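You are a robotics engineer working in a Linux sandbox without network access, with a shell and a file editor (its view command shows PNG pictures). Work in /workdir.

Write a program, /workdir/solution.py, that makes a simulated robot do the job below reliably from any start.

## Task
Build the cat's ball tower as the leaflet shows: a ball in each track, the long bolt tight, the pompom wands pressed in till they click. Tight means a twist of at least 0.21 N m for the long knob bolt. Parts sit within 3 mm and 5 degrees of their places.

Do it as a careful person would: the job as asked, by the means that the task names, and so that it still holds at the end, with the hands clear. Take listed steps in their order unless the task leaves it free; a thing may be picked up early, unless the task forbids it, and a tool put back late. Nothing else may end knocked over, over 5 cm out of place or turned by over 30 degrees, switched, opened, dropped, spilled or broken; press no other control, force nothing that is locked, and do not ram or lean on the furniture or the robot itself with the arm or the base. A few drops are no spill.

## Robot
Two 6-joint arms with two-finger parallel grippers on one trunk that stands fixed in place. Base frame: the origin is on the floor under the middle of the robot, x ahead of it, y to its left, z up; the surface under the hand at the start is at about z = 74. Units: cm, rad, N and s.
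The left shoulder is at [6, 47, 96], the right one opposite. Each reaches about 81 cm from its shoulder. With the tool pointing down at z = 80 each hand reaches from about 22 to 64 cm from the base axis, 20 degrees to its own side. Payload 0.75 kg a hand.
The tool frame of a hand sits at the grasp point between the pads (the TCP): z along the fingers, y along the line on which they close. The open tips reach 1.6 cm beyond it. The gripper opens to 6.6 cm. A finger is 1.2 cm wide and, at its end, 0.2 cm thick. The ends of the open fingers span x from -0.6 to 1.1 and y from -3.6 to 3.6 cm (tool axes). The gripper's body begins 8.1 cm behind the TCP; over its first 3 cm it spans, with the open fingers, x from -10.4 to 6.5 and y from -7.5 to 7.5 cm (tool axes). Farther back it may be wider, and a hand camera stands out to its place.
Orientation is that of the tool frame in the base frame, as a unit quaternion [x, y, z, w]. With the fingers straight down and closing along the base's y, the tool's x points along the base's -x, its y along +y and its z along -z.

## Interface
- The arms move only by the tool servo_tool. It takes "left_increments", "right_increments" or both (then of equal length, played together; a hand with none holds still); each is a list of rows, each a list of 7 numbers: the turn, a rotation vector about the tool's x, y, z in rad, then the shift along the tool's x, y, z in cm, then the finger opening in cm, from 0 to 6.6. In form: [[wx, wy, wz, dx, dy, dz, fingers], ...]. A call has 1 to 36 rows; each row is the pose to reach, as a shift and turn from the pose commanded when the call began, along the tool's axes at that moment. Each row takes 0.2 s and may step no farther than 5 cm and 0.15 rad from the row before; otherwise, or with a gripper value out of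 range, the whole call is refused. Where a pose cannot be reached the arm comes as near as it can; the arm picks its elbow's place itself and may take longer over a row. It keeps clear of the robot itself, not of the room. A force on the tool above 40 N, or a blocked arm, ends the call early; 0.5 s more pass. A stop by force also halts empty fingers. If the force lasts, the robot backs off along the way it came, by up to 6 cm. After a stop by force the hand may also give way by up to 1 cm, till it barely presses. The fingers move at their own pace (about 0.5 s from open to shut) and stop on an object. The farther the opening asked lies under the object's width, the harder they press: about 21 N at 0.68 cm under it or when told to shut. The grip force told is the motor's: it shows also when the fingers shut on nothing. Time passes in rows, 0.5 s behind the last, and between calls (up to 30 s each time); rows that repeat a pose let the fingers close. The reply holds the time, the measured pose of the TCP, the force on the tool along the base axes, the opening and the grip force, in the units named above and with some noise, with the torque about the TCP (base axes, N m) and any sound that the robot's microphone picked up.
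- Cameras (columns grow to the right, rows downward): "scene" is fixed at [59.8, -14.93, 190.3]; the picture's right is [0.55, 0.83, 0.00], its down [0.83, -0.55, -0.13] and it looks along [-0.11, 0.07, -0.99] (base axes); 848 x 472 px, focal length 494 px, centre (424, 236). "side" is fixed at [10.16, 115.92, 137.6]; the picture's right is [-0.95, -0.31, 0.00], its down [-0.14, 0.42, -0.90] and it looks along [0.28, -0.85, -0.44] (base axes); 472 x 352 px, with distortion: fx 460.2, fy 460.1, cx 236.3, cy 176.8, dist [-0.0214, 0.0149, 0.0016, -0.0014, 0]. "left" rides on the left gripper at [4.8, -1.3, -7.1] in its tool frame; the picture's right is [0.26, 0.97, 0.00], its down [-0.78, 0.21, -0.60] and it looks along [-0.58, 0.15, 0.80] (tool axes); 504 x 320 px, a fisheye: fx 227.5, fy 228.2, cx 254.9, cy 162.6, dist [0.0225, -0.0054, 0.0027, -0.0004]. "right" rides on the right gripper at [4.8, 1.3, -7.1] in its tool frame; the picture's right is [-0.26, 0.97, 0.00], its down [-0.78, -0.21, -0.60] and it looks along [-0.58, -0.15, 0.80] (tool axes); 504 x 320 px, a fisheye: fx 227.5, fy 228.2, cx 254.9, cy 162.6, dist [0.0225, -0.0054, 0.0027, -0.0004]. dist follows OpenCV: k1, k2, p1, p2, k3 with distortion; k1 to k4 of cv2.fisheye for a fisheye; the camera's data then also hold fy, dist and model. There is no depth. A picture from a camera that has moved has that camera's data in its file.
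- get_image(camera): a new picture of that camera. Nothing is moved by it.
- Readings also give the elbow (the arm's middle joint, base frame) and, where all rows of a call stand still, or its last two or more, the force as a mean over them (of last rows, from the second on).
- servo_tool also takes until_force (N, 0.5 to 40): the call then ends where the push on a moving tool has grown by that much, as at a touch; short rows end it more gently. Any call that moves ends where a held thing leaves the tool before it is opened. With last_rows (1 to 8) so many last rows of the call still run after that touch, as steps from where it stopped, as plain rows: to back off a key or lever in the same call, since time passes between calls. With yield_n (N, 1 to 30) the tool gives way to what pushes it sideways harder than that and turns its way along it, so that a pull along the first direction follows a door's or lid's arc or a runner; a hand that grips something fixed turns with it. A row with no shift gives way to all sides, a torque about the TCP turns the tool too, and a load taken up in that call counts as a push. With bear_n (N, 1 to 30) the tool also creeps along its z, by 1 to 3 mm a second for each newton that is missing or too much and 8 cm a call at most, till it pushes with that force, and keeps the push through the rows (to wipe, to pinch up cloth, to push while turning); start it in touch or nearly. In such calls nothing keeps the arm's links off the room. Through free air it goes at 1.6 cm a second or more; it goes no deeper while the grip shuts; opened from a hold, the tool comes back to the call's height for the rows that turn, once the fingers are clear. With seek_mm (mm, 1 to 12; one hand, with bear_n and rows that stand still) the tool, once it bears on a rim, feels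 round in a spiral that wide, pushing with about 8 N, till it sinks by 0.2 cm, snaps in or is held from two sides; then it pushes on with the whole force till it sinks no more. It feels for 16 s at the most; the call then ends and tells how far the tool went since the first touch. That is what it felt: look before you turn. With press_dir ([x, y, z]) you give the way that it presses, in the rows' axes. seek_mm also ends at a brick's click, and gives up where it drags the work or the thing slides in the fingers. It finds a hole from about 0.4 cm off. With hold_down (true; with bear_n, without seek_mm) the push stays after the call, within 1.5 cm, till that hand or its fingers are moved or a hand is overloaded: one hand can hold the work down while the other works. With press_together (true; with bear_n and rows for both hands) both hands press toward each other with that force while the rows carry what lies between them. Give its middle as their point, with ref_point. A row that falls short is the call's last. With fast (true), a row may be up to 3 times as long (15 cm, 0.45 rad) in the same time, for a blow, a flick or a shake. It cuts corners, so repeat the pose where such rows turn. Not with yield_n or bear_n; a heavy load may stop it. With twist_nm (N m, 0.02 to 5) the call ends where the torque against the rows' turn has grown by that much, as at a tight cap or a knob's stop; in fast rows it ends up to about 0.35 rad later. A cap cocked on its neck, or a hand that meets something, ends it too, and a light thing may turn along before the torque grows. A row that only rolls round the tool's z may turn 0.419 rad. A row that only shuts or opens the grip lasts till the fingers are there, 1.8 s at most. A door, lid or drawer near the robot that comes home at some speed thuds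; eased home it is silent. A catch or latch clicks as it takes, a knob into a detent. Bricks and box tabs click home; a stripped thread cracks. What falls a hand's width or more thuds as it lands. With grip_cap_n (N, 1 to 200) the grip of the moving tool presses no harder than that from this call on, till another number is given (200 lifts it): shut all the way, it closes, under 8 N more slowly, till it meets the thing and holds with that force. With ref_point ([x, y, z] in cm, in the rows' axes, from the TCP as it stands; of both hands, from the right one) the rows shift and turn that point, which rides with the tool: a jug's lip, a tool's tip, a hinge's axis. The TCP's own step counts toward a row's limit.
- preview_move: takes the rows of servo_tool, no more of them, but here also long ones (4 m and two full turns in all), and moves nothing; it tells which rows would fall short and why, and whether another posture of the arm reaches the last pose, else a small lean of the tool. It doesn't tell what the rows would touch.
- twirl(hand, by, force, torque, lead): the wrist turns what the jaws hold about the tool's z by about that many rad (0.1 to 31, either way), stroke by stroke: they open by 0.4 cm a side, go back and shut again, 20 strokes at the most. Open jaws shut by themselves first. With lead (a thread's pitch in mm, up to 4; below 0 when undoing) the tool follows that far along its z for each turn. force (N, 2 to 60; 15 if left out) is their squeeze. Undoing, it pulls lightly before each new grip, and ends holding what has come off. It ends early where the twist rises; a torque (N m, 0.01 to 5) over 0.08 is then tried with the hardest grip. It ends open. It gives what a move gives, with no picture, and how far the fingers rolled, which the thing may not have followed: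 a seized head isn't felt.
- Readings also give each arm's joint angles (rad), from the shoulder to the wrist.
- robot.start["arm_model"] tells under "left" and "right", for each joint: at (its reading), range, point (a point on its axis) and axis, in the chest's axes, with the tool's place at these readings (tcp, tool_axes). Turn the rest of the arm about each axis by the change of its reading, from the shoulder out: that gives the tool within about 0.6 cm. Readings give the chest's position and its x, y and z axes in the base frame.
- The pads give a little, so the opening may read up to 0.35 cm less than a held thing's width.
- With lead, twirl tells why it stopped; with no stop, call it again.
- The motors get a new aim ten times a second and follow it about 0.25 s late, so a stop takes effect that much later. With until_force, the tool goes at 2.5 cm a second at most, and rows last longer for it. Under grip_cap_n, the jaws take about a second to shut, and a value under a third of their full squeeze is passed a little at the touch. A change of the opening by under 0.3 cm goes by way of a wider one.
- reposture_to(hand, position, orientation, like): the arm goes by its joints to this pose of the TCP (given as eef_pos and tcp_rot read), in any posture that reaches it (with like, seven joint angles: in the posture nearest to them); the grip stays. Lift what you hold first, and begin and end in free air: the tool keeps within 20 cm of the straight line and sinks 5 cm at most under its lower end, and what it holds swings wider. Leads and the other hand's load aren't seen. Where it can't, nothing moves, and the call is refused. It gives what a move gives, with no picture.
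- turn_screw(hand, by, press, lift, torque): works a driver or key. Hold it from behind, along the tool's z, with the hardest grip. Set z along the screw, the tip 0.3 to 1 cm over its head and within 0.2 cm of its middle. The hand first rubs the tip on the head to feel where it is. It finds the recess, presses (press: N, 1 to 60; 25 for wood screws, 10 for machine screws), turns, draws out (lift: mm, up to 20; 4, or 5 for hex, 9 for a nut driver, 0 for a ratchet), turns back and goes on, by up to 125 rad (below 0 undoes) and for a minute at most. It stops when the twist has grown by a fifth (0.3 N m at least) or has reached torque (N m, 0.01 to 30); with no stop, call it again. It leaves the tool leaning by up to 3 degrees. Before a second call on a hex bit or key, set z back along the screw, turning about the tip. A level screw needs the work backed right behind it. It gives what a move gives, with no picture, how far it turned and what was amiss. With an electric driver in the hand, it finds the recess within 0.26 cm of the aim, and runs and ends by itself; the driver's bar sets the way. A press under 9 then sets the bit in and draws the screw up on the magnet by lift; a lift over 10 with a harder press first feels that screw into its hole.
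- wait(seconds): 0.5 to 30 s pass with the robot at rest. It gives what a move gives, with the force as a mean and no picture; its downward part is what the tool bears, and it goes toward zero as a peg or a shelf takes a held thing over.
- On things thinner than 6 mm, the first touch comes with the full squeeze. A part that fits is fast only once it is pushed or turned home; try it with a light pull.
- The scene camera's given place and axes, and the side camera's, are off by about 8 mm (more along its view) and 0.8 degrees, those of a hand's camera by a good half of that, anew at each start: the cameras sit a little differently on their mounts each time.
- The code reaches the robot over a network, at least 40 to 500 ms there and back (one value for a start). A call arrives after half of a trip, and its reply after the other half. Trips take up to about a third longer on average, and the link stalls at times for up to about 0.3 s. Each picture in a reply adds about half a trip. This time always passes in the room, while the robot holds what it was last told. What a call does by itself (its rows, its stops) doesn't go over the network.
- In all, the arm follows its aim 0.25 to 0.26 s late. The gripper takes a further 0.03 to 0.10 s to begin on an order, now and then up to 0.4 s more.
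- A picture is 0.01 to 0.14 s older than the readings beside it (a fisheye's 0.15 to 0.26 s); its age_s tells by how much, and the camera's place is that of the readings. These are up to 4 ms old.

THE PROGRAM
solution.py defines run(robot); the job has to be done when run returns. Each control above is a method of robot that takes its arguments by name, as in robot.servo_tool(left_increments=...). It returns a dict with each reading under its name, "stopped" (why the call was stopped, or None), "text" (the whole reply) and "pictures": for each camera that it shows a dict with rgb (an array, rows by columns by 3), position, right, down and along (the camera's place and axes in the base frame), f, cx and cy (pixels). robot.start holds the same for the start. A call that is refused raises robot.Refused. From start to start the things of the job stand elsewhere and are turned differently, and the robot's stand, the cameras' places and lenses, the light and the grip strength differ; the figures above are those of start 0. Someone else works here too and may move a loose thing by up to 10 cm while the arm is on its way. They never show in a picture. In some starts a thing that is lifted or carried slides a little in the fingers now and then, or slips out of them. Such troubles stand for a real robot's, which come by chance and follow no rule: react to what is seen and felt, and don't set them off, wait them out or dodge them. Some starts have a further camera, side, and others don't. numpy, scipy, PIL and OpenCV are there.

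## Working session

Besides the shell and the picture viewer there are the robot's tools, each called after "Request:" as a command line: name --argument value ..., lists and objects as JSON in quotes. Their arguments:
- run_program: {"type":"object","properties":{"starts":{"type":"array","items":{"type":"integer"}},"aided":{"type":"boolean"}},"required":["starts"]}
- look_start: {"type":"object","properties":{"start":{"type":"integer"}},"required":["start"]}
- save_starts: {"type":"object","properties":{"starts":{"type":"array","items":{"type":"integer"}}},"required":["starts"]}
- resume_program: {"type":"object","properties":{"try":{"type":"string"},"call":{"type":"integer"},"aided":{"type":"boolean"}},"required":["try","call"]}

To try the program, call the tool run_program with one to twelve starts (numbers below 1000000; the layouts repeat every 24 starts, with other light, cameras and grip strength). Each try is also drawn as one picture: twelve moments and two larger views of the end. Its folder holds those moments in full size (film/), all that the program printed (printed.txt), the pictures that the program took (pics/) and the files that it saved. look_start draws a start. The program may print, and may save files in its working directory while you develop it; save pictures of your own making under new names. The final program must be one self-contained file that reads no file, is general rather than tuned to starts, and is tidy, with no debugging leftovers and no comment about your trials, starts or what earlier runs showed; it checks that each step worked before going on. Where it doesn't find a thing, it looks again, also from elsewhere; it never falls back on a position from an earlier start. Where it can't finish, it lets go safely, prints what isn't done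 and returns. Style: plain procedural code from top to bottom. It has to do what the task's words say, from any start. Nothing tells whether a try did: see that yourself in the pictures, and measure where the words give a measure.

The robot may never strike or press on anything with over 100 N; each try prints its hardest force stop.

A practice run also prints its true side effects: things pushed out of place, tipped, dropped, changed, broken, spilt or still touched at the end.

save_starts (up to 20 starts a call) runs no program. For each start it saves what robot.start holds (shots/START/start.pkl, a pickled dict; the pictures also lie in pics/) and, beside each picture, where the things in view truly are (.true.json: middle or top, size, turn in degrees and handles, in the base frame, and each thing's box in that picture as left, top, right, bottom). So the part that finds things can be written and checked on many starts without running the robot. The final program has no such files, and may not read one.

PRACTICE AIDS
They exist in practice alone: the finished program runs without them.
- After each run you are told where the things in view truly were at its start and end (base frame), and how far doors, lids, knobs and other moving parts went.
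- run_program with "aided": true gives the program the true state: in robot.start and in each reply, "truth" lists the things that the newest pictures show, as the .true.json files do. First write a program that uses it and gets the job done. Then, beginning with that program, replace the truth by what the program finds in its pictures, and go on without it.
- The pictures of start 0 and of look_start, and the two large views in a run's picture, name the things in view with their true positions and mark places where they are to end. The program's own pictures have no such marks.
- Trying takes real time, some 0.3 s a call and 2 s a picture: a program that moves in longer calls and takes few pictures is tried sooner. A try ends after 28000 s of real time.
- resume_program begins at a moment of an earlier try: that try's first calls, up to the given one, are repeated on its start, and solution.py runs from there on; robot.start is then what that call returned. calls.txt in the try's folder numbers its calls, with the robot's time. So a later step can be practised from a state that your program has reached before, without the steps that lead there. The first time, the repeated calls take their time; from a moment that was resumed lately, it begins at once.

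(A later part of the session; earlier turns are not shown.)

```bash
cd /workdir; cat src/c_vision.py src/d_find.py
```

```text
# ---------------------------------------------------------------- cameras

def project(cam, points):
    x, y, z = np.moveaxis((np.asarray(points, float) - cam["T"][:3, 3]) @ cam["T"][:3, :3], -1, 0)
    if cam["model"] == "fisheye":
        r = np.maximum(np.hypot(x, y), 1e-9)
        t = np.arctan2(r, z)
        k, s = cam["dist"], np.minimum(t * t, 3.0)
        scale = t * (1 + s * (k[0] + s * (k[1] + s * (k[2] + s * k[3])))) / r
        a, b = x * scale, y * scale
    else:
        a, b = x / np.maximum(z, 1e-3), y / np.maximum(z, 1e-3)
        if cam["model"] == "radial":
            k1, k2, p1, p2, k3 = cam["dist"]
            s = a * a + b * b
            g = 1 + s * (k1 + s * (k2 + s * k3))
            a, b = a * g + 2 * p1 * a * b + p2 * (s + 2 * a * a), b * g + p1 * (s + 2 * b * b) + 2 * p2 * a * b
    K = cam["K"]
    return np.stack([K[0, 0] * a + K[0, 2], K[1, 1] * b + K[1, 2]], -1)


def ray(cam, pixel):
    undistort = cv2.fisheye.undistortPoints if cam["model"] == "fisheye" else cv2.undistortPoints
    a, b = undistort(np.array([[pixel]], float), cam["K"], cam["dist"])[0, 0]
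    return cam["T"][:3, :3] @ unit([a, b, 1.0])


def at_height(cam, pixel, z):
    eye, way = cam["T"][:3, 3], ray(cam, pixel)
    return eye + way * (z - eye[2]) / min(way[2], -1e-3)


def camera(picture):
    axes = np.array([picture["right"], picture["down"], picture["along"]], float).T
    K = np.array([[picture["f"], 0, picture["cx"]], [0, picture.get("fy", picture["f"]), picture["cy"]], [0, 0, 1]], float)
    rgb = np.asarray(picture["rgb"]).astype(np.float32)
    return {"T": pose(picture["position"], Rotation.from_matrix(axes).as_matrix()), "K": K,
            "dist": np.array(picture.get("dist", np.zeros(5)), float), "model": picture.get("model"),
            "rgb": cv2.GaussianBlur(rgb, (0, 0), 0.6), "free": np.ones(rgb.shape[:2], np.float32), "cues": {}}


def sample(image, pixels):
    pixels = np.asarray(pixels, np.float32)
    flat = pixels.reshape(-1, pixels.shape[-2], 2)
    values = cv2.remap(image, flat[..., 0], flat[..., 1], cv2.INTER_LINEAR)
    return values.reshape(pixels.shape[:-1] + image.shape[2:])


def cue(cam, name):
    """A picture that is higher on one kind of surface than beside it, by about 1 or more."""
    if name not in cam["cues"]:
        r, g, b = np.moveaxis(cam["rgb"], -1, 0)
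        total = r + g + b + 25
        if name == "teal":
            value = np.clip((g - r) / total, -0.1, 0.2) / 0.12
        elif name == "orange":
            value = np.maximum(1.5 * r - g - 0.5 * b - 1.5 * np.maximum(r + b - 2.5 * g, 0), 0) / total ** 0.5 / 1.6
        elif name == "yellow":
            value = (2 * g - b - r) / total / 0.1
        elif name == "red":
            value = np.maximum(r - g - 1.5 * np.maximum(g - b, 0), 0) / total / 0.15
        elif name == "pink":
            value = np.minimum(r - g, 1.5 * (b - g) + 0.3 * (r - g)) / total / 0.1
        elif name == "white":
            value = np.minimum(np.minimum(r, g), b) / (total + 40) / 0.07
        elif name == "steel":
            value = (cam["rgb"].min(2) + 10) / (cam["rgb"].max(2) + 30) / 0.2
        elif name == "dark":
            value = -np.log(cam["rgb"].max(2) + 40) / 0.45
        elif name == "bright":
            value = np.log(total) / 0.15
        else:
            value = 0 * total
        cam["cues"][name] = value.astype(np.float32)
    return cam["cues"][name]


# ---------------------------------------------------------------- outlines
# An outline is a list of edges (points, tangents, outward directions, cue, farthest search in cm).

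COLOURS = {"base": "teal", "wide": "orange", "narrow": "yellow", "roof": "teal"}


def circle(centre, radius, count, cue_name, reach):
    out = level(np.arange(count) * 2 * np.pi / count)
    return np.asarray(centre) + radius * out, np.cross(UP, out), out, cue_name, reach


def sphere_edge(centre, radius, eye, cue_name):
    distance = length(eye - centre)
    toward = (eye - centre) / distance
    out = level(np.arange(32) * np.pi / 16) @ swing(UP, toward).T
    sine = min(radius / distance, 0.99)
    return centre + radius * (sine * toward + np.sqrt(1 - sine ** 2) * out), np.cross(toward, out), out, cue_name, radius


def pierces(eye, points, cylinder, before=np.inf):
    """Which sight lines through the points meet the cylinder, up to so many times the point's distance."""
    radius, bottom, top = cylinder
    way = points - eye
    a = np.maximum((way[:, :2] ** 2).sum(1), 1e-12)
    b = way[:, :2] @ eye[:2]
    square = b * b - a * (eye[:2] @ eye[:2] - radius ** 2)
    root = np.sqrt(np.maximum(square, 0))
    rise = np.where(np.abs(way[:, 2]) < 1e-9, 1e-9, way[:, 2])
    ends = np.sort([(bottom - eye[2]) / rise, (top - eye[2]) / rise], 0)
    enter = np.maximum(np.maximum((-b - root) / a, ends[0]), 0)
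    return (square > 0) & (enter < np.minimum(np.minimum((-b + root) / a, ends[1]), before))


def only(edge, keep):
    return edge[0][keep], edge[1][keep], edge[2][keep], edge[3], edge[4]


def cylinder_edges(cylinder, others, eye, cue_name):
    """One of a part's cylinders: its share of the part's contour, and its edges inside that contour."""
    radius, bottom, top = cylinder
    count = 96 if radius > 3 else 28
    out = level(np.arange(count) * 2 * np.pi / count)
    side_seen = out @ eye > radius
    pieces = []
    for z, sign in ((top, 1), (bottom, -1)):
        end_seen = sign * (eye[2] - z) > 0
        rim = out[side_seen | end_seen]
        pieces.append((radius * rim + z * UP, np.cross(UP, rim), rim + sign * UP, (side_seen & end_seen)[side_seen | end_seen]))
    if length(eye[:2]) > radius:
        count = int(min(24, max(2, (top - bottom) / (0.6 if radius > 3 else 0.15))))
        heights = bottom + (top - bottom) * (np.arange(count)[:, None] + 0.5) / count
        for sign in (-1, 1):
            limb = np.tile(level(bearing(eye) + sign * np.arccos(radius / length(eye[:2]))), (count, 1))
            pieces.append((radius * limb + heights * UP, np.tile(UP, (count, 1)), limb, np.zeros(count, bool)))
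    points, tangents, outward, inner = (np.concatenate(part) for part in zip(*pieces))
    seen = np.ones(len(points), bool)
    for other in others:
        if other is not cylinder:
            seen &= ~pierces(eye, points, other, 0.999)
            inner |= pierces(eye, points, other)
    return [only((points, tangents, outward, cue_name, min(radius, 1.5)), seen & ~inner),
            only((points, tangents, outward, "any", 0.12), seen & inner)]


def hole_places(kind):
    return level(np.arange(3) * 2 * np.pi / 3) * (-WAND_RING if kind == "roof" else POST_RING)


def outline(kind, eye, holes=()):
    """The edges that a part shows to an eye, both in the part's own frame."""
    shape = SHAPES[kind]
    if kind == "ball":
        return [sphere_edge(np.zeros(3), BALL, eye, "red")]
    if kind == "post":
        return [edge for cylinder in shape for edge in cylinder_edges(cylinder, shape, eye, "white")]
    if kind == "wand":
        pompom = sphere_edge(POMPOM_HEIGHT * UP, POMPOM, eye, "pink")
        return [edge for cylinder in shape[:2] for edge in cylinder_edges(cylinder, shape, eye, "white")] + [pompom]
    if kind == "bolt":
        return [cylinder_edges(cylinder, shape, eye, name)[0] for cylinder, name in zip(shape, ("steel", "dark"))]
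    if kind == "thread":
        return cylinder_edges(shape[0], SHAPES["bolt"], eye, "steel")[:1] + outline("bolt", eye)
    if kind == "knob":
        return cylinder_edges(shape[0], [], eye, "dark")
    if kind == "tube":
        return cylinder_edges(shape[0], [], eye, "bright") + [circle(0 * UP, 0.38, 10, "dark", 0.4)]
    radius, bottom, _ = shape[0]
    edges = cylinder_edges((radius, bottom + BEVEL, -BEVEL), shape[1:], eye, COLOURS[kind])[:1]
    if kind == "roof":
        radius, _, top = shape[1]
        edges += [circle(top * UP, radius, 28, "bright", 0.5), circle((top - 0.05) * UP, 0.38, 10, "dark", 0.4)]
    else:
        points, tangents, outward, *rest = circle(0 * UP, radius - RIM, 48, "bright", 0.2)
        edges += [circle(0 * UP, HUB[kind], 64, "bright", 0.8), circle(-0.05 * UP, 0.38, 10, "dark", 0.4),
                  (points, tangents, -outward, *rest)]
    return edges + [circle(hole_places(kind)[i] - 0.05 * UP, 0.52, 12, "dark", 0.5) for i in holes]


def in_picture(cam, T, edge):
    """An edge's pixels, its outward normals there and the pixels per cm."""
    pixels = project(cam, apply(T, edge[0]))
    along = unit(project(cam, apply(T, edge[0] + 0.01 * edge[1])) - pixels)
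    sight = edge[0] - apply(inverse(T), cam["T"][:3, 3])
    across = unit(np.cross(edge[1], sight))
    across *= np.sign((across * edge[2]).sum(1))[:, None]
    normals = np.stack([along[:, 1], -along[:, 0]], 1)
    scale = ((project(cam, apply(T, edge[0] + 0.01 * across)) - pixels) * normals).sum(1) / 0.01
    return pixels, normals * np.sign(scale)[:, None], np.abs(scale)


def edges_for(cam, T, model):
    return [edge for edge in model(apply(inverse(T), cam["T"][:3, 3])) if len(edge[0])]


def match(cam, T, model, shifts, width):
    """How well the outline sits on the picture, from -1 to 1, for each of these shifts of the part."""
    total, seen, count = 0.0, 0.0, 0
    for edge in edges_for(cam, T, model):
        if edge[3] == "any":
            continue
        if len(shifts) > 200:
            edge = only(edge, slice(None, None, 2))
        _, normals, scale = in_picture(cam, T, edge)
        offset = normals * np.clip(scale * min(width, 0.6 * edge[4]), 1.3, 7)[:, None]
        pixels = project(cam, apply(T, edge[0]) + shifts[:, None])
        image = cue(cam, edge[3])
        free = (sample(cam["free"], pixels + offset) > 0.99) & (sample(cam["free"], pixels - offset) > 0.99)
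        total = total + (free * np.clip(sample(image, pixels - offset) - sample(image, pixels + offset), -1, 1)).sum(1)
        seen = seen + free.sum(1)
        count += len(normals)
    return total / (seen + 0.1 * count + 1e-9)


def grid(span, step, heights=(0.0,)):
    line = np.arange(-round(span / step), round(span / step) + 1) * step
    return np.stack(np.meshgrid(line, line, heights), -1).reshape(-1, 3)


def search(cam, T, model, span, step, heights=(0.0,)):
    shifts = grid(span, step, heights)
    return shifted(T, shifts[match(cam, T, model, shifts, step).argmax()])


def edge_strength(cam, pixels, normals):
    """How steeply the colour changes along these normals, and how surely, from 0 to 1, an edge runs across them."""
    if "slopes" not in cam["cues"]:
        colour = cv2.GaussianBlur(cam["rgb"], (0, 0), 0.6) @ np.float32([[0.33, 1.2, 0.4], [0.33, -1.2, 0.4], [0.33, 0, -0.8]])
        cam["cues"]["slopes"] = [cv2.Scharr(colour, cv2.CV_32F, *order, scale=1 / 32) for order in ((1, 0), (0, 1))]
    across, down = (sample(image, pixels) for image in cam["cues"]["slopes"])
    x, y = normals[..., :1], normals[..., 1:]
    steep = length(across * x + down * y)
    return steep, np.clip((1.2 * steep - 1.5 * length(down * x - across * y)) / (steep + 1.5), 0, 1)


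def agreement(cam, T, model, shifts):
    """Like match, but only for exact hits, and whatever the colours on either side of the edges are."""
    total, seen = 0.0, 10.0
    for edge in edges_for(cam, T, model):
        pixels = project(cam, apply(T, edge[0]) + shifts[:, None])
        steep, straight = edge_strength(cam, pixels, in_picture(cam, T, edge)[1])
        free = sample(cam["free"], pixels) > 0.99
        total, seen = total + (free * straight * steep / (steep + 5)).sum(1), seen + free.sum(1)
    return total / seen


def find_edges(cam, T, model, reach, lenience):
    """For each outline point in view: the point, the pixel where its edge is, the normal and the edge's clearness.

    An edge that runs the right way but lacks the expected colours counts as much as the lenience says.
    """
    found = []
    steps = np.arange(-reach - 1.5, reach + 1.51, 0.5)
    for edge in edges_for(cam, T, model):
        if edge[3] == "any" and not lenience:
            continue
        pixels, normals, scale = in_picture(cam, T, edge)
        line = pixels[:, None] + normals[:, None] * steps[:, None]
        inner, outer = line - 1.5 * normals[:, None], line + 1.5 * normals[:, None]
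        free = (sample(cam["free"], inner) > 0.99) & (sample(cam["free"], outer) > 0.99)
        steep, straight = edge_strength(cam, line, normals[:, None])
        steep = ndimage.gaussian_filter1d(steep, 0.8, axis=1)
        image = cue(cam, edge[3])
        coloured = np.clip((sample(image, inner) - sample(image, outer)) * 2 - 0.3, 0, 1)
        clearness = straight * np.maximum(coloured, lenience) if lenience else coloured
        clearness = clearness * free * (steep == ndimage.maximum_filter1d(steep, 7, axis=1))
        clearness *= np.abs(steps) <= np.clip(scale * edge[4], 1.5, reach)[:, None]
        best = (clearness * (steep + 1) ** 0.2 * (1 - 0.35 * (steps / reach) ** 2))[:, 1:-1].argmax(1) + 1
        rows = np.arange(len(best))
        before, top, after = (steep[rows, best + k] for k in (-1, 0, 1))
        between_steps = np.clip(0.25 * (after - before) / np.maximum(2 * top - before - after, 1e-6), -0.25, 0.25)
        hit = line[rows, best] + normals * between_steps[:, None]
        expected = np.full(len(rows), 0.5 if edge[3] == "any" else 1.0)
        found.append([part[free[:, len(steps) // 2]] for part in (edge[0], hit, normals, clearness[rows, best], expected)])
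    return [np.concatenate(part) for part in zip(*found)]


def fit(cam, T, model, spread, prior=None, reaches=(8, 5, 3, 2), lenience=0.7):
    """Pulls a part's pose onto its edges in a picture. Gives the pose and the share of edges met.

    The spread says how far the pose may stray from the prior: six deviations, or the inverse of their covariance.
    """
    prior = T if prior is None else prior
    stiffness = np.diag(1 / np.asarray(spread, float) ** 2) if np.ndim(spread) == 1 else spread
    for reach in reaches:
        points, hits, normals, clearness, expected = find_edges(cam, T, model, reach, lenience)
        if len(points) < 8:
            return T, 0.0
        for softness in (2.0, 1.3, 1.0, 1.0):
            world = apply(T, points)
            pixels = project(cam, world)
            miss = ((pixels - hits) * normals).sum(1)
            slope = ((project(cam, world + 0.01 * np.eye(3)[:, None]) - pixels) * normals).sum(2).T / 0.01
            jacobian = np.hstack([slope, np.cross(world - T[:3, 3], slope)])
            weight = clearness / (1 + (miss / ((0.4 + 0.25 * reach) * softness)) ** 2) ** 2 / (0.5 * reach) ** 2
            pull = stiffness @ step_to(prior, T) + jacobian.T @ (weight * miss)
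            T = nudged(T, -np.linalg.solve(stiffness + jacobian.T @ (weight[:, None] * jacobian), pull))
    met = np.minimum(clearness * (1 + lenience), 1) * (np.abs(miss) < 1.2)
    return T, float(met.sum() / (expected.sum() + 3))


def best_of(*fits):
    return max(fits, key=lambda pair: pair[1])


def turn_to_holes(cam, T, kind):
    """Turns a disc's pose about its axis, by 60 degrees at most, onto the holes in the picture."""
    angles = np.arange(-60, 60, 2) * DEG
    patch = np.vstack([0 * UP, 0.3 * level(np.arange(6) * np.pi / 3)])
    places = (hole_places(kind)[:, None] + patch).reshape(-1, 3)
    pixels = project(cam, apply(T, np.array([places @ rot_z(a).T for a in angles])))
    dark, free = sample(cue(cam, "dark"), pixels), sample(cam["free"], pixels) > 0.99
    if not free.any():
        return T, 0.0
    score = ((dark - np.median(dark[free])) * free).mean(1)
    return T @ pose(R=rot_z(angles[score.argmax()])), float(score.max())


def fit_disc(cam, guess, kind, span):
    """A bare disc's pose from a rough guess."""
    def rings(eye):
        return outline(kind, eye)

    spread, best = [3, 3, 1.5, 5 * DEG, 5 * DEG, 1], (guess, 0.0)
    for step, height in ((0.5, 0), (1.0, 0), (0.5, -3), (0.5, 3)):
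        if best[1] < 0.7:
            rough = search(cam, guess, rings, span + abs(height) / 2, step, height + step * np.array([-2, 0, 2]))
            T, darkness = turn_to_holes(cam, fit(cam, rough, rings, spread, reaches=(10, 6, 4, 3))[0], kind)
            T, quality = fit(cam, T, lambda eye: outline(kind, eye, range(3)), spread, reaches=(4, 2, 2))
            best = best_of(best, (T, quality * (darkness > 0.25)))
    return best


# ---------------------------------------------------------------- the fingers in the hand's camera

def nominal_mount(hand):
    side = 1 if hand == "right" else -1
    axes = np.array([[-0.2559 * side, 0.9667, 0], [-0.7756, -0.2053 * side, -0.5969], [-0.577, -0.1528 * side, 0.8023]])
    return pose([4.83, 1.29 * side, -7.07], Rotation.from_matrix(axes.T).as_matrix())


def finger_edges(gap):
    corners = [((-2.16, 0.55, -3.76), (-0.25, 0.02, 1.6), (-1, -1, 0), 16),
               ((-0.25, 0.02, 1.6), (0.75, 0.02, 1.6), (0, -1, 1), 6),
               ((0.75, 0.2, 1.6), (1.64, 2.05, -2.76), (1, 1, 0), 12)]
    edges = []
    for side in (-1, 1):
        for start, end, outward, count in corners:
            mirror, way = np.array([1, side, 1]), np.subtract(end, start)
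            points = start + way * np.linspace(0, 1, count + 2)[1:-1, None] + [0, gap / 2, 0]
            edges.append((points * mirror, np.tile(unit(way) * mirror, (count, 1)),
                          np.tile(outward * mirror, (count, 1)), "dark", 0.5))
    return edges


def find_mount(cam, hand, gap):
    """Where the camera really sits on the hand, from where it sees the fingers."""
    cam = dict(cam, T=nominal_mount(hand))
    edges = finger_edges(gap)
    T = search(cam, np.eye(4), lambda eye: edges, 1.5, 0.15, np.arange(-1.5, 1.81, 0.15))
    return inverse(fit(cam, T, lambda eye: edges, [1, 1, 1] + [0.3 * DEG] * 3)[0]) @ cam["T"]


def cover(cam, points, margin=2):
    """Marks as hidden what lies behind the convex hull of these points."""
    hull = cv2.convexHull(np.round(np.clip(project(cam, points), -3000, 3000)).astype(np.int32))
    cv2.fillConvexPoly(cam["free"], hull, 0.0)
    if margin:
        cv2.polylines(cam["free"], [hull], True, 0.0, 2 * margin)


def cover_spheres(cam, spheres, margin):
    eye = cam["T"][:3, 3]
    for *centre, radius in spheres:
        if unit(centre - eye) @ cam["T"][:3, 2] > 0.2:
            cover(cam, sphere_edge(np.array(centre), radius + margin, eye, "")[0], 0)


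def cover_part(cam, kind, T, margin=2):
    for radius, bottom, top in SHAPES[kind]:
        heights = np.linspace(bottom, top, 2 + int((top - bottom) / 3.5))
        rings = [apply(T, circle(z * UP, radius, 48, "", 0)[0]) for z in heights]
        for lower, upper in zip(rings, rings[1:]):
            cover(cam, np.vstack([lower, upper]), margin)


def cover_arm(cam, hand, margin):
    tool, gap = ARMS[hand]["tool"], ARMS[hand]["gap"]
    cover_spheres(cam, np.vstack([placed(tool, hand_spheres(gap)), link_spheres(hand, tool)]), margin)


def cover_fingers(cam, tool, gap):
    for side in (-1, 1):
        rings = [[(x, side * (gap / 2 + y), z) for x in np.linspace(x0, x1, 4) for y in np.linspace(y0, y1, 3)]
                 for z, x0, x1, y0, y1 in FINGER]
        for near, far in zip(rings, rings[1:]):
            cover(cam, apply(tool, near + far), 1)
    rows, columns = np.indices(cam["free"].shape)
    cam["free"][np.hypot(columns - cam["K"][0, 2], rows - cam["K"][1, 2]) > 1.085 * cam["K"][0, 0]] = 0


def look(robot, hand):
    arm = ARMS[hand]
    cam = camera(listen(robot.get_image(camera=hand))["pictures"][hand])
    arm["tool"] = pose(arm["tool"][:3, 3], arm["tilt"] @ (cam["T"] @ inverse(nominal_mount(hand)))[:3, :3])
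    cam["T"] = arm["tool"] @ arm["mount"]
    cover_fingers(cam, arm["tool"], arm["gap"])
    keep_look(cam, hand)  # dev
    return cam


def level_hand(hand, cam, T):
    """Corrects a hand's tilt, and its picture's, by a disc in it that lies level. Gives that disc's corrected pose."""
    arm, turn = ARMS[hand], swing(T[:3, 2], UP)
    T = inverse(cam["T"]) @ T
    arm["tilt"] = turn @ arm["tilt"]
    for name in ("tool", "command"):
        arm[name] = pose(arm[name][:3, 3], turn @ arm[name][:3, :3])
    cam["T"] = arm["tool"] @ arm["mount"]
    note("  tilt", hand, rotvec(arm["tilt"]) / DEG)  # dev
    return cam["T"] @ T


# ---------------------------------------------------------------- finding things

# What stands out on each thing: its cue, its radius, its place on the thing's axis and how much it has to stand out.
MARKS = {"ball": ("red", BALL, 0, 0.25), "wand": ("pink", POMPOM, POMPOM_HEIGHT, 0.35), "bolt": ("dark", 1.2, 0, 0.25),
         "post": ("white", 1.0, 0, 0.2)}
LYING = {"post": (0.8, 0.0), "wand": (1.25, 4 * DEG), "bolt": (1.5, 4 * DEG)}


def top_view(cam, image, area, z, step):
    """A picture laid out on a level plane, and where each of its pixels lies."""
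    x, y = np.meshgrid(np.arange(area[0], area[1], step), np.arange(area[2], area[3], step), indexing="ij")
    points = np.stack([x, y, np.full_like(x, z)], -1)
    return sample(image, project(cam, points)), points


def around(centre, reach):
    return np.array([centre[0] - reach, centre[0] + reach, centre[1] - reach, centre[1] + reach])


def inside(area, point):
    return area[0] <= point[0] <= area[1] and area[2] <= point[1] <= area[3]


def peaks(cam, kind, area, z):
    """The places at this height where a patch of the size of a thing's mark stands out, the clearest first."""
    name, radius, _, least = MARKS[kind]
    padded = area + 2 * radius * np.array([-1, 1, -1, 1])
    view, points = top_view(cam, np.dstack([cue(cam, name) * cam["free"], cam["free"]]), padded, z, radius / 4)
    near, far = (cv2.GaussianBlur(view, (0, 0), sigma) for sigma in (2.0, 5.0))
    contrast = (near[..., 0] - near[..., 1] * far[..., 0] / (far[..., 1] + 1e-6)) / np.maximum(near[..., 1], 0.8)
    top = (contrast > least) & (contrast == ndimage.maximum_filter(contrast, 7))
    return [point for point in points[top][np.argsort(-contrast[top])] if inside(area, point)]


def resting_poses(cam, kind, pixel, ground):
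    """The ways in which a thing may rest with its mark on this pixel: one list standing and one lying."""
    mark = MARKS[kind][2] * UP
    ways = []
    if kind != "bolt":
        ways.append([pose(at_height(cam, pixel, ground - SHAPES[kind][0][1] + mark[2]) - mark)])
    if kind in LYING:
        height, slope = LYING[kind]
        point = at_height(cam, pixel, ground + height)
        turns = [rot_z(heading) @ rot_y(slope - np.pi / 2) for heading in streaks(cam, kind, point)]
        ways.append([pose(point - R @ mark, R) for R in turns])
    return ways


def streaks(cam, kind, point):
    """The two headings along which a lying thing most likely stretches from its mark."""
    name, width, along = {"post": ("white", 1.3, np.linspace(-1.8, 1.8, 7)), "wand": ("white", 1.3, np.linspace(4.8, 7.4, 7)),
                          "bolt": ("steel", 0.75, np.linspace(2, 17, 31))}[kind]
    headings = np.arange(0, 360, 1.5) * DEG
    line = point + (level(headings) - LYING[kind][1] * UP)[:, None] * along[:, None]
    pixels = project(cam, line + width / 3 * np.arange(-5, 6)[:, None, None, None] * level(headings + np.pi / 2)[:, None])
    values, free = sample(cue(cam, name), pixels), sample(cam["free"], pixels).min(0) > 0.99
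    ridge = (np.clip(values[3:8] - np.maximum(values[:5], values[6:]), -0.5, 1.2) * free).mean(2).max(0)
    ridge[ridge < ndimage.maximum_filter1d(ridge, 21, mode="wrap")] = -1
    return headings[np.argsort(-ridge)[:1 if kind == "post" else 2]]


def size_up(cam, kind, pixel, ground):
    """The best resting pose for a thing whose mark shows at this pixel, and how well it fits."""
    def model(eye):
        return outline(kind, eye)

    best = (-1.0, None)
    for poses in resting_poses(cam, kind, pixel, ground):
        for rough in poses:
            tilt = 0.02 if rough[2, 2] < 0.5 else 0.01
            T, quality = fit(cam, search(cam, rough, model, 0.8, 0.2), model, [2, 2, 0.4, tilt, tilt, 0.2],
                                rough, (4, 2), 0)
            best = max(best, ((quality + match(cam, T, model, np.zeros((1, 3)), 0.3)[0]) / 2, T), key=lambda b: b[0])
    return best


def spot_disc(cam, kind, area, z):
    def rings(eye):
        return outline(kind, eye)

    places = top_view(cam, cam["free"], area, z, 0.9)[1].reshape(-1, 3)
    middle = places.mean(0)
    rough = pose(places[match(cam, pose(middle), lambda eye: rings(eye)[:2], places - middle, 0.8).argmax()])
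    T, quality = fit(cam, search(cam, rough, rings, 1.5, 0.3), rings, [3, 3, 0.4, 0.02, 0.02, 0.1], None, (6, 4, 2), 0)
    return [((quality + match(cam, T, rings, np.zeros((1, 3)), 0.3)[0]) / 2, turn_to_holes(cam, T, kind)[0])]


def spot(cam, kind, area, ground=GROUND):
    """All that looks like this kind of thing in a picture: pairs of score and pose, the best first."""
    if kind in DISCS:
        return spot_disc(cam, kind, area, ground - SHAPES[kind][0][1])
    places = peaks(cam, kind, area, ground + (1.5 if kind == "bolt" else MARKS[kind][2] - SHAPES[kind][0][1]))
    seen = [size_up(cam, kind, project(cam, place), ground) for place in places[:25]]
    found = []
    for score, T in sorted(seen, key=lambda pair: -pair[0]):
        if score > 0.15 and all(length(T[:3, 3] - known[:3, 3]) > 1.6 for _, known in found):
            found.append((score, T))
    return found


def spot_bores(cam, area, z):
    """Dark bores in pale wood, as on top of the tray's holders, taken to lie at this height."""
    view, points = top_view(cam, np.dstack([cam["rgb"], cam["free"]]), area, z, 0.15)
    r, g, b, free = np.moveaxis(view, -1, 0)
    bright = np.log(r + g + b + 25)
    wood = np.where((free > 0.99) & (g > 0.68 * r) & (g < r) & (b > 0.35 * r) & (b < 0.9 * r), bright, 0)
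    ring = np.abs(np.hypot(*np.indices((9, 9)) - 4) - 4) < 0.5
    depth = (ndimage.percentile_filter(wood, 15, footprint=ring) - bright) * (free > 0.99)
    top = (depth > 0.15) & (depth == ndimage.maximum_filter(depth, 9))
    return list(zip(points[top], depth[top]))


def spot_leaflet(cam, base):
    """The leaflet's foot: the near side of the large white sheet beyond the base."""
    view, points = top_view(cam, cam["rgb"], around(base + [24, 0, 0], 12) + [0, 0, -20, 20], TABLE, 0.5)
    paper = (view.min(2) > 0.7 * view.max(2)) & (view.min(2) > 70)
    labels, count = ndimage.label(ndimage.binary_opening(ndimage.binary_closing(paper), iterations=2))
    if not count:
        return None
    sheet = points[np.isin(labels, np.flatnonzero(np.bincount(labels.ravel())[1:] > 80) + 1)]
    return np.array([np.percentile(sheet[:, 0], 2), np.median(sheet[:, 1]), TABLE]) if len(sheet) else None
```

```bash
cd /workdir; cat src/e_plan.py
```

```text
# ---------------------------------------------------------------- keeping clear of things
# A thing is a dict of kind, pose T and state: loose, held, built, fixed, or doubtful for a holder of unknown height.

WORLD = {"things": [], "shift": np.zeros(3), "failures": [], "free places": [], "brought": False}
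DICE = np.random.default_rng(0)
BRUSH = -0.4


def things(state, kind=None):
    return [thing for thing in WORLD["things"] if thing["state"] == state and kind in (None, thing["kind"])]


def solids(kind):
    """A thing as hollow cylinders: inner radius, outer radius, bottom, top."""
    if kind in HUB:
        radius, bottom, top = SHAPES[kind][0]
        return [(-9, HUB[kind], bottom, top), (-9, radius, bottom, -GROOVE), (radius - RIM, radius, bottom, top)]
    return [(-9, *cylinder) for cylinder in SHAPES[kind]]


def distance_to(kind, T, spheres):
    local = apply(inverse(T), spheres[..., :3])
    r, z = np.hypot(local[..., 0], local[..., 1]), local[..., 2]
    least = np.inf
    for inner, outer, bottom, top in solids(kind):
        across, along = np.maximum(inner - r, r - outer), np.maximum(bottom - z, z - top)
        gap = np.hypot(np.maximum(across, 0), np.maximum(along, 0)) + np.minimum(np.maximum(across, along), 0)
        least = np.minimum(least, (gap - spheres[..., 3]).min(-1))
    return least


def between(a, b):
    """The least gap between each set of spheres in a and the spheres b."""
    gaps = cdist(a[..., :3].reshape(-1, 3), b[:, :3]) - b[:, 3]
    return (gaps.min(1).reshape(a.shape[:-1]) - a[..., 3]).min(-1)


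def part_spheres(kind):
    if kind in DISCS:
        radius, bottom, _ = SHAPES[kind][0]
        centres = np.vstack([circle(bottom / 2 * UP, r, int(3 * r), "", 0)[0] for r in (radius - 1, radius - 4.5)])
        return np.c_[centres, np.full(len(centres), 1.1)]
    if kind == "ball":
        return np.array([[0, 0, 0, BALL]])
    return np.array([(0, 0, z, radius) for radius, bottom, top in SHAPES[kind]
                     for z in np.linspace(bottom + radius, top - radius, 2 + int(top - bottom))])


def underside(kind, T):
    """The point under a part's middle, level with its lowest point."""
    spheres = placed(T, part_spheres(kind))
    return np.array([*spheres[:, :2].mean(0), (spheres[:, 2] - spheres[:, 3]).min()])


def room_for(hand, tools, gap, skip=None, load=None, partner=False):
    """How far the arm stays from the table, the things and the other arm, for each of these tool poses."""
    body = hand_spheres(gap)
    body[:, 3] += 0.7 * (body[:, 3] > 0)
    if load is not None:
        body = np.vstack([body, placed(load["grip"], part_spheres(load["kind"]))])
    spheres = np.concatenate([placed(tools, body), link_spheres(hand, tools)], -2)
    solid = spheres[0, :, 3] > 0
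    room = (spheres[..., 2] - spheres[..., 3] - np.where(solid, BOARD, TABLE - 2)).min(-1)
    low, high = spheres[..., :3].min((0, 1)), spheres[..., :3].max((0, 1))
    for thing in WORLD["things"]:
        centre, size = thing["T"][:3, 3], np.abs(SHAPES[thing["kind"]]).max()
        if thing is not skip and thing["state"] != "held" and length(centre - np.clip(centre, low, high)) < size + 7:
            gap = distance_to(thing["kind"], thing["T"], spheres)
            room = np.minimum(room, np.maximum(gap - 0.3, 0.2 + 0.03 * gap) if thing["state"] == "doubtful" else gap)
    far = ARMS[other(hand)]
    others = [placed(far["tool"], PALM), link_spheres(other(hand), far["tool"])]
    if not partner:
        others.append(placed(far["tool"], hand_spheres(far["gap"])[::4] + [0, 0, 0, 1]))
        if far["load"]:
            others.append(placed(far["tool"] @ far["load"]["grip"], part_spheres(far["load"]["kind"])))
    return np.minimum(room, between(spheres[:, solid | (np.arange(len(solid)) % 4 == 0)], np.vstack(others)) - 1)


def effort(hand, tools, gap, backs=(), rises=(), **options):
    """A cost for each tool pose, with the ways drawn back and raised from it; infinite where the arm cannot go."""
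    flat = tools.reshape(-1, 4, 4)
    stations = np.array([flat] + [drawn_back(flat, back) for back in backs] + [pose(rise * UP) @ flat for rise in rises])
    cost = strain(hand, stations).max(0)
    room = np.full(len(flat), 3.0)
    for poses in stations:
        alive = np.isfinite(cost) & (room > BRUSH)
        if alive.any():
            room[alive] = np.minimum(room[alive], room_for(hand, poses[alive], gap, **options))
    cost += np.where(room > BRUSH, 1.2 / np.maximum(room, 0.2) - 0.4 + 30 * np.maximum(0.2 - room, 0), np.inf)
    return (cost + 0.15 * (joints(hand, flat)[:, [3, 5]] ** 2).sum(1)).reshape(tools.shape[:-2])


def route(hand, start, goal):
    """By how much the way between two poses lacks room, and its joint path, over the lowest height that keeps clear."""
    arm = ARMS[hand]
    best = (np.inf, None)
    for height in (0, 84, 89, 94, 100, 106, 112, 119):
        up, down = (joints(hand, line(T, raised(T, max(height - T[2, 3], 0)), 10)) for T in (start, goal))
        path = np.vstack([up, np.linspace(up[-1], down[-1], 30), down[::-1]])
        path = np.clip(ndimage.uniform_filter1d(np.pad(path, ((2, 2), (0, 0)), "edge"), 5, 0, mode="nearest"), LOWEST, HIGHEST)
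        tools = np.array([tool_pose(hand, q) for q in path])
        room = room_for(hand, tools, max(arm["gap"], arm["opening"]), load=arm["load"])
        ends = [room[k] + 0.25 * length(tools[:, :3, 3] - tools[k, :3, 3]) - 0.4 for k in (0, -1)]
        lack = (np.minimum(np.min(ends, 0), 3.0) - room).max()
        if lack < best[0] - 0.1:
            best = (lack, path)
        if lack <= 0:
            break
    if best[0] > 0: note("route", hand, height, best[0])  # dev
    return best


def home(hand):
    """The arm folded back over the robot's own bench; with a part in it the hand stays over the table, beside the tower."""
    side, shoulder = 1 if hand == "right" else -1, ARMS[hand]["shoulder"]
    if not ARMS[hand]["load"]:
        return pose(shoulder + [3, 23 * side, 10], aim(82 * DEG * side))
    point = np.array([*WORLD["middle"][:2], 99]) - [7, 30 * side, 0]
    return pose(point, aim(bearing(point - shoulder), (55 if ARMS[hand]["load"]["kind"] == "bolt" else 15) * DEG))


def travel(robot, hand, goal):
    """A move through free air, by way of the arm's home if the direct way is too tight."""
    arm = ARMS[hand]
    lack, path = route(hand, arm["tool"], goal)
    if lack > 1:
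        lacks, legs = zip(route(hand, arm["tool"], home(hand)), route(hand, home(hand), goal))
        if max(lacks) < lack - 0.5:
            path = np.vstack(legs)
    follow(robot, hand, paced(hand, path, 3.2 if arm["load"] else 4.4))


def park(robot, hand):
    if length((ARMS[hand]["tool"] - home(hand))[:3, 3]) > 3:
        travel(robot, hand, home(hand))


# ---------------------------------------------------------------- ways to hold a part

HEADINGS = np.arange(36) * 10 * DEG
TURNS = np.array([pose(R=rot_z(heading)) for heading in HEADINGS])
FLIP = pose(R=rot_x(np.pi))
HAND_OVER = 5.0
BOLT_RELEASE = 0.4


def styles(kind):
    """Ways to hold a part: upside down or not, the pinched point, the lean in degrees, and a cost to fit it so."""
    if kind in HUB:
        return [(0, (0, side * (SHAPES[kind][0][0] - RIM / 2), -0.85), lean, (lean / 22) ** 2)
                for side in (-1, 1) for lean in (-12, 0, 12, 22, 32, 40)]
    if kind == "roof":
        return [(0, (0, 0, 0.8), lean, (lean / 30) ** 2) for lean in (0, 10, 20, 28, 35, 42)]
    if kind == "ball":
        return ([(flip, (0, 0, 0), lean, 0) for flip in (0, 1) for lean in (0, 15, 28, 38, 46, 53, 60)]
                + [(0, (-0.2, 0, 0.25), lean, 4) for lean in (46, 50, 54, 58, 62)])
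    if kind == "bolt":
        return ([(0, (0.1, 0, -14.3), lean, ((lean - 55) / 8) ** 2) for lean in (53, 58, 64)]
                + [(0, (np.sign(lean) * (0.6 - 0.035 * down), 0, -down), lean, np.inf)
                   for down in (8.0, 6.0, 10.0, 4.5, 12.0, 3.0, 14.0) for lean in (60, 75, 90, 105, 118, -65, -90, -115)])
    across = (60, 75, 90, 105, 120, -60, -75, -90, -105, -120)
    if kind == "wand":
        return ([(0, (0, 0, 0.55), lean, ((lean - 33) / 10) ** 2) for lean in (30, 38, 46)]
                + [(0, (0, 0, -0.75), lean, np.inf) for lean in across + (150, -150, 180)])
    return ([(flip, (0, 0, up), lean, ((lean - 32) / 13) ** 2 + 3 * (up - 0.8))
             for flip in (0, 1) for up in (0.8, 1.1) for lean in (12, 23, 31, 38, 45)]
            + [(flip, (0, 0, 1.05), lean, np.inf) for flip in (0, 1) for lean in across])


def grasps(kind):
    """Tool poses in the part's frame, by style and heading."""
    return np.array([(FLIP if flip else np.eye(4)) @ TURNS @ pinching(point, aim(0, lean * DEG))
                     for flip, point, lean, _ in styles(kind)])


def placings(kind, place, grip):
    """All poses in the tower's frame in which a part is in its place."""
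    if kind == "ball":
        turns = np.array([pose(R=aim(heading, lean * DEG) @ grip[:3, :3]) for heading in HEADINGS[::2] for lean in (10, 25, 40)])
        return np.vstack([pose(turn[:3, :3] @ place[:3, 3]) @ turns for turn in TURNS[::3]])
    return place @ (TURNS[::12] if kind in DISCS else TURNS)


def placing_effort(hand, kind, poses, grasp):
    tools = WORLD["tower"] @ poses @ grasp
    if kind == "bolt":
        lowest = BOLT_RELEASE - apply(grasp, PINCH)[2]
        return effort(hand, pose(lowest * UP) @ tools, 1.5, backs=(4,), rises=(4, 7))
    cost = effort(hand, tools, WIDTHS[kind] + 0.9, backs=(3,), rises=(5,))
    return cost + 8 * (1 + tools[..., 2, 2]) if kind == "ball" else cost


def fitting_costs(kind, place):
    """For each hand and grasp, the cost of fitting the part with it."""
    table, costs = grasps(kind), {}
    for hand in HANDS:
        costs[hand], known = np.full(table.shape[:2], np.inf), {}
        for k, (_, point, lean, cost) in enumerate(styles(kind)):
            if kind in DISCS:
                costs[hand][k] = cost + np.tile(placing_effort(hand, kind, place, table[k]).reshape(3, 12).min(0), 3)
            elif np.isfinite(cost):
                key, grasp = kind == "ball" or (point, lean), pinching(point, aim(0, lean * DEG))
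                if key not in known:
                    known[key] = placing_effort(hand, kind, placings(kind, place, inverse(grasp)), grasp).min()
                costs[hand][k] = cost + known[key]
    return costs


def cost_to_go(costs, hand):
    return np.minimum(costs[hand], min(HAND_OVER + costs[other(hand)].min(), 2 * HAND_OVER + costs[hand].min()))


def best_grasp(hand, thing, costs, chance, near=None):
    """The cheapest way for this hand to take a loose thing: its cost and the tool's pose in the thing's frame."""
    kind = thing["kind"]
    table = grasps(kind)
    tools = thing["T"] @ table
    dig = underside(kind, thing["T"])[2] - placed(tools, hand_spheres(WIDTHS[kind] + 0.8))[..., 2].min(-1)
    usable = (tools[..., 2, 2] < -0.45) & (np.abs(tools[..., 2, 1]) < 0.66) & (dig < 0.3)
    cost = np.full(usable.shape, np.inf)
    if usable.any():
        cost[usable] = effort(hand, tools[usable], WIDTHS[kind] + 1.0, backs=(2, 5, 9), rises=(5,), skip=thing)
    cost += cost_to_go(costs, hand) + 5 * (1 + tools[..., 2, 2]) + 4 * np.abs(tools[..., 2, 1]) + 6 * np.maximum(dig, 0)
    cost += chance * DICE.random(cost.shape)
    if near is not None:
        cost += np.minimum(3 * np.abs(tools - near)[..., :3, :3].max((-1, -2)), 1)
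    best = np.unravel_index(cost.argmin(), cost.shape)
    return cost[best], table[best]


def plan_meeting(giver, costs):
    """Where one hand holds a part out over the table, and the grasp with which the other takes it; or None."""
    taker, thing = other(giver), ARMS[giver]["load"]
    kind, grip = thing["kind"], thing["grip"]
    table, cost = grasps(kind).reshape(-1, 4, 4), cost_to_go(costs, taker).ravel()
    holder = placed(inverse(grip), hand_spheres(ARMS[giver]["gap"]))
    apart = np.min([between(placed(table, hand_spheres(WIDTHS[kind] + wider)), holder) for wider in (0, 2)], 0)
    cost = np.where(apart > 0.3, cost + 2.5 / np.clip(apart, 0.3, 3), np.inf)
    keep = np.isfinite(cost) & (cost < cost.min() + 4)
    table, cost = table[keep], cost[keep]

    count, tower = 1500, WORLD["tower"][:3, 3]
    near = tower[0] - (8 if kind in DISCS else 15)
    points = DICE.uniform([near, max(tower[1] + 14, -12), 83], [near + 14, 24, 99], (count, 3))
    if kind in DISCS:
        parts = np.array([pose(point, rot_z(DICE.uniform(0, 2 * np.pi))) for point in points])
    else:
        turns = DICE.uniform([-50, 20, -170], [50, 115, 170], (count, 3)) * DEG
        parts = np.array([pinching(point, aim(bearing(point - ARMS[giver]["shoulder"]) + a, b) @ rot_z(c)) @ grip
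                          for point, (a, b, c) in zip(points, turns)])
    giving = effort(giver, parts @ inverse(grip), WIDTHS[kind] + 1.5, backs=(5,), load=thing, partner=True)
    giving += 0.12 * (points[:, 2] - 83)
    chosen = np.argsort(giving)[:300]
    tools = parts[chosen, None] @ table
    total = giving[chosen, None] + cost
    total = total + strain(taker, drawn_back(tools, -2.5)) / 2
    rough = total + strain(taker, tools) + 0.15 * (joints(taker, tools)[..., [3, 5]] ** 2).sum(-1)
    rows, columns = np.unravel_index(np.argsort(rough, None)[:500], rough.shape)
    if not len(rows):
        return None
    total = total[rows, columns] + effort(taker, tools[rows, columns], WIDTHS[kind] + 2.5, backs=(7,), partner=True)
    if not np.isfinite(total.min()):
        return None
    best = total.argmin()
    note("meeting", total[best], parts[chosen[rows[best]]][:3, 3])  # dev
    return parts[chosen[rows[best]]] @ inverse(grip), table[columns[best]]
```

```bash
cd /workdir; cat src/f_map.py
```

```text
# ---------------------------------------------------------------- the map of the table

CONVINCING = {"base": 0.5, "wide": 0.45, "narrow": 0.6, "roof": 0.6, "ball": 0.68, "wand": 0.68, "bolt": 0.55, "post": 0.72}


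def part_model(kind):
    return lambda eye: outline(kind, eye, range(3))


def tower_outline(eye):
    """The edges in sight of all that is built, in the base's frame."""
    built = [thing for thing in things("built") if thing["kind"] != "ball"]
    discs = [thing for thing in built if thing["kind"] in DISCS]
    edges = []
    for thing in built:
        kind, place = thing["kind"], thing["place"]
        if kind == "bolt" or kind == "post" and place[2, 3] < discs[-1]["place"][2, 3]:
            continue
        own = outline(kind, apply(inverse(place), eye), range(3))
        for points, tangents, outward, name, reach in own[:1] if kind in DISCS and thing is not discs[-1] else own:
            edge = apply(place, points), tangents @ place[:3, :3].T, outward @ place[:3, :3].T, name, reach
            edges.append((edge, thing))
    points = np.vstack([edge[0] for edge, _ in edges])
    hidden = np.zeros(len(points), bool)
    for thing in built:
        foreign = np.concatenate([np.full(len(edge[0]), owner is not thing) for edge, owner in edges])
        inward = inverse(thing["place"])
        for radius, bottom, top in SHAPES[thing["kind"]]:
            hidden |= foreign & pierces(apply(inward, eye), apply(inward, points), (radius + 0.08, bottom, top), 1.0)
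    parts = np.split(hidden, np.cumsum([len(edge[0]) for edge, _ in edges])[:-1])
    return [only(edge, ~part) for (edge, _), part in zip(edges, parts)]


def move_tower(T):
    WORLD["tower"] = pose([*T[:2, 3], TABLE - SHAPES["base"][0][1]], rot_z(bearing(T[:3, 0])))
    for thing in things("built"):
        thing["T"] = WORLD["tower"] @ thing["place"]


def add_to_tower(kind, place):
    WORLD["things"].append({"kind": kind, "state": "built", "place": place, "T": WORLD["tower"] @ place})


def shift_map(shift):
    """A close look corrects the whole map, and in part the scene camera's place."""
    shift = np.array([*shift[:2], 0.0])
    WORLD["shift"] = np.clip(WORLD["shift"] + 0.5 * shift, -3.5, 3.5)
    WORLD["tower"] = shifted(WORLD["tower"], shift)
    for thing in WORLD["things"]:
        thing["T"] = shifted(thing["T"], shift)


def turn_tower(cam, T):
    """Turns the tower's pose about its axis onto the holes and pegs in the picture."""
    def model(eye):
        return [edge for edge in tower_outline(eye) if edge[3] in ("dark", "white", "pink")]

    turns = [T @ pose(R=rot_z(angle * DEG)) for angle in range(-60, 61, 4)]
    scores = np.ravel([match(cam, turned, model, np.zeros((1, 3)), 0.25) + np.zeros(1) for turned in turns])
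    return turns[scores.argmax()] if scores.max() > scores[15] + 0.15 else T


def see_tower(hand, cam, before=(), still=False):
    """Finds the tower in a hand's picture, near where that hand saw it last, and sets the hand level by it.

    Before it stand parts (kind, pose, margin in pixels). For a hand that has kept still, the tower can only have slid.
    """
    arm, view = ARMS[hand], dict(cam, free=cam["free"].copy())
    for part in before:
        cover_part(view, *part)
    guess = arm["tower"]
    spread = [0.3, 0.3, 0.002, 1e-4, 1e-4, DEG] if still else [2, 2, 2, DEG, DEG, 4 * DEG]
    T, quality = fit(view, guess, tower_outline, spread)
    if quality < 0.7:
        rough = search(view, guess, tower_outline, 3.5, 0.5, (0.0,) if still else (-0.8, 0.0, 0.8))
        T, quality = best_of((T, quality), fit(view, rough, tower_outline, spread, reaches=(14, 10, 6, 4, 2)))
    if not still:
        T, quality = best_of((T, quality), fit(view, turn_tower(view, T), tower_outline, spread, reaches=(5, 3, 2)))
    keep_fit(cam, "tower", T, quality, guess)  # dev
    if quality < 0.4:
        raise Trouble("the tower is not where it was")
    if not still or length(step_to(guess, T) * [1, 1, 0, 0, 0, 3]) > 0.12:
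        arm["tower"] = level_hand(hand, cam, T)


def scene_view(robot, name="scene"):
    cam = camera(listen(robot.get_image(camera=name))["pictures"][name])
    if name == "scene":
        cam["T"] = shifted(cam["T"], WORLD["shift"])
    for hand in HANDS:
        cover_arm(cam, hand, 1.0)
    keep_look(cam, name)  # dev
    return cam


def top_disc():
    return [thing for thing in things("built") if thing["kind"] in DISCS][-1]


def before_disc(cam, point, among):
    eye = cam["T"][:3, 3]
    return any(pierces(apply(inverse(disc["T"]), eye), apply(inverse(disc["T"]), [point]), SHAPES[disc["kind"]][0])[0]
               for disc in among if disc["kind"] in DISCS)


def over_tower(cam, point):
    return before_disc(cam, point, things("built"))


def has_pompom(cam, T):
    """Tells a wand's foot from a post."""
    return sample(cue(cam, "pink"), project(cam, apply(T, np.outer([-1, 1], POMPOM_HEIGHT * UP)))).max() > 0.7


def loose_in(cam, kind, area):
    """Loose things of a kind in a picture, on the table or left on top of the tower, the likeliest first."""
    top = top_disc()
    found = [pair for pair in spot(cam, kind, area) if not over_tower(cam, pair[1][:3, 3])]
    if kind != "ball":
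        reach = 4 if kind in DISCS else SHAPES[top["kind"]][0][0]
        ground = top["T"][2, 3] + (3.5 if kind in DISCS else -GROOVE / 2)
        found += [pair for pair in spot(cam, kind, around(top["T"][:3, 3], reach), ground) if over_tower(cam, pair[1][:3, 3])]
    found = [{"kind": kind, "state": "loose", "T": T, "score": score - 0.25 * (kind == "post" and has_pompom(cam, T))}
             for score, T in found]
    return sorted(found, key=lambda thing: 0.08 * failures_at(thing) - thing["score"])


def failures_at(thing):
    return sum(kind == thing["kind"] and length((place - thing["T"][:3, 3])[:2]) < 2 for kind, place in WORLD["failures"])


def holders_in(cam, area):
    """The bolt's tall holder in the scene camera's picture or, till it is known, all bores that may be its top."""
    top = BOARD - SHAPES["tube"][0][1]
    if "tube pixel" in WORLD:
        return [{"kind": "tube", "state": "fixed", "T": pose(at_height(cam, WORLD["tube pixel"], top))}]
    near = things("loose", "bolt") + things("loose", "wand") + things("loose", "narrow")
    found = []
    for point, depth in sorted(spot_bores(cam, area, top), key=lambda bore: -bore[1]):
        gaps = [distance_to(thing["kind"], thing["T"], np.array([[*point[:2], BOARD + 1, 0]])) for thing in near]
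        if depth > 0.22 and 0.3 < min(gaps, default=0) < 12 and not before_disc(cam, point, WORLD["things"]):
            found.append({"kind": "tube", "state": "doubtful", "T": pose(point)})
    return found


def survey(robot):
    """With both arms out of the way, maps the tower and all loose parts anew."""
    for hand in HANDS:
        park(robot, hand)
    cam = scene_view(robot)
    for span, step in ((2.5, 0.4), (14, 0.7)):
        rough = search(cam, WORLD["tower"], tower_outline, span, step)
        T, quality = fit(cam, rough, tower_outline, [2, 2, 0.3, 0.01, 0.01, 0.1], reaches=(4, 3, 2))
        if quality > 0.6:
            move_tower(T)
            break
    keep_fit(cam, "tower", T, quality)  # dev
    WORLD["things"] = things("built") + things("fixed", "mast")
    WORLD["view"] = cam
    middle = WORLD["middle"] + WORLD["shift"]
    WORLD["area"] = area = np.array([middle[0] - 26, middle[0] + 19, middle[1] - 64, middle[1] + 58])
    WORLD["things"].append({"kind": "wall", "state": "fixed", "T": pose(middle - [0, 69, 0], rot_x(-np.pi / 2))})
    WORLD["things"].append({"kind": "trunk", "state": "fixed", "T": np.eye(4)})
    foot = spot_leaflet(cam, middle)
    if foot is not None:
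        WORLD["things"].append({"kind": "leaflet", "state": "fixed", "T": pose(foot, rot_y(-75 * DEG)) @ pose([8, 0, 0])})
    for thing in things("built"):
        if thing["kind"] not in DISCS + ("ball",):
            cover_part(cam, thing["kind"], thing["T"], 1)
    for kind, count in COUNTS.items():
        wanted = count - len(things("built", kind))
        for thing in loose_in(cam, kind, area)[:wanted] if wanted else []:
            if thing["score"] > CONVINCING[kind]:
                WORLD["things"].append(thing)
                keep_fit(cam, kind, thing["T"], thing["score"], quiet=True)  # dev
                if kind not in DISCS:
                    cover_part(cam, kind, thing["T"], 0)
    WORLD["things"] += holders_in(cam, area)
    note("survey", {k: [int(100 * t["score"]) for t in things("loose", k)] for k in COUNTS}, len(things("doubtful")))  # dev


def look_down(robot, hand, point, distance, lean=5):
    """A picture of a place from above, or None where this hand cannot take one."""
    toward = bearing(point - ARMS[hand]["shoulder"])
    ways = np.array([(turn, each, more) for turn in (0, -30, 30) for each in (5, 15, 25, 35, 45) for more in (0, 6, 12, 18)])
    tools = np.array([drawn_back(pinching(point, aim(toward + turn * DEG, each * DEG)), distance + more)
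                      for turn, each, more in ways])
    cost = effort(hand, tools, 6.6) + ((ways[:, 1] - lean) / 30) ** 2 + ways[:, 2] / 3
    if not np.isfinite(cost.min()):
        return None
    park(robot, other(hand))
    ARMS[hand].update(opening=6.6, tower=WORLD["tower"])
    travel(robot, hand, tools[cost.argmin()])
    return look(robot, hand)


def nearest_hand(point):
    return min(HANDS, key=lambda hand: length(point - ARMS[hand]["shoulder"]))


def other_views(robot, area):
    """Pictures of the table from elsewhere: the side camera's if there is one, then the hands' all over it."""
    if "side" in robot.start["pictures"]:
        yield scene_view(robot, "side"), area
    for y in np.arange(area[2] + 14, area[3] - 8, 18):
        for x in (area[0] + 9, area[1] - 17):
            point = np.array([x, y, GROUND])
            cam = look_down(robot, nearest_hand(point), point, 20)
            if cam is not None:
                yield cam, np.clip(around(point, 18), area[[0, 0, 2, 2]], area[[1, 1, 3, 3]])


def hunt(robot, kind):
    """Looks from elsewhere for a part that the scene camera does not show clearly."""
    for thing in loose_in(WORLD["view"], kind, WORLD["area"])[:1]:
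        if thing["score"] > 0.45 and not failures_at(thing):
            WORLD["things"].append(thing)
            return
    for cam, area in other_views(robot, WORLD["area"]):
        for thing in things("built") + things("loose"):
            if thing["kind"] not in DISCS:
                cover_part(cam, thing["kind"], thing["T"], 8)
        for thing in loose_in(cam, kind, area)[:1]:
            if thing["score"] > CONVINCING[kind] - 0.1 and failures_at(thing) < 2:
                WORLD["things"].append(thing)
                return
    raise Trouble(f"no {kind} is to be seen")


def find_holder(robot):
    """Tells the bolt's tall holder, which the hands must keep clear of, from the low ones that look alike from above."""
    shifts, model = grid(2.5, 0.1), part_model("tube")
    for thing in sorted(things("doubtful")[:6], key=lambda bore: -bore["T"][0, 3]):
        point = thing["T"][:3, 3]
        cam = look_down(robot, nearest_hand(point), point, 9, 20)
        if cam is not None:
            rough = shifted(thing["T"], shifts[agreement(cam, thing["T"], model, shifts).argmax()])
            T, quality = fit(cam, rough, model, [1, 1, 0.5, DEG, DEG, 0.1], reaches=(4, 3, 2))
            keep_fit(cam, "tube", T, quality, thing["T"])  # dev
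            if quality > 0.55:
                WORLD["tube pixel"] = project(WORLD["view"], point)
                return


def find_base(robot):
    """Starts the map with the base, which each hand then measures from close by."""
    for hand in HANDS:
        park(robot, hand)
    area = np.array([25.0, 80.0, -60.0, 50.0])
    score, T = spot(scene_view(robot), "base", area, TABLE)[0]
    views = other_views(robot, area)
    while score < CONVINCING["base"]:
        cam, part = next(views, (None, None))
        if cam is None:
            raise Trouble("no base is to be seen")
        score, T = spot(cam, "base", part, TABLE)[0]
    WORLD.update(things=[], middle=T[:3, 3] - WORLD["shift"])
    move_tower(T)
    add_to_tower("base", np.eye(4))
    survey(robot)
    near = nearest_hand(T[:3, 3])
    for hand in (other(near), near):
        cam = look_down(robot, hand, WORLD["tower"][:3, 3] - 8 * (hand != near) * unit(T[:3, 3] - ARMS[hand]["shoulder"]), 11)
        T, quality = fit_disc(cam, WORLD["tower"], "base", 6) if cam else (None, 0)
        keep_fit(cam, "base", T, quality, WORLD["tower"])  # dev
        if quality > 0.5:
            T = level_hand(hand, cam, T)
        elif hand == near:
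            raise Trouble("the base's holes are not to be seen")
    shift_map(T[:3, 3] - WORLD["tower"][:3, 3])
    move_tower(T)
```

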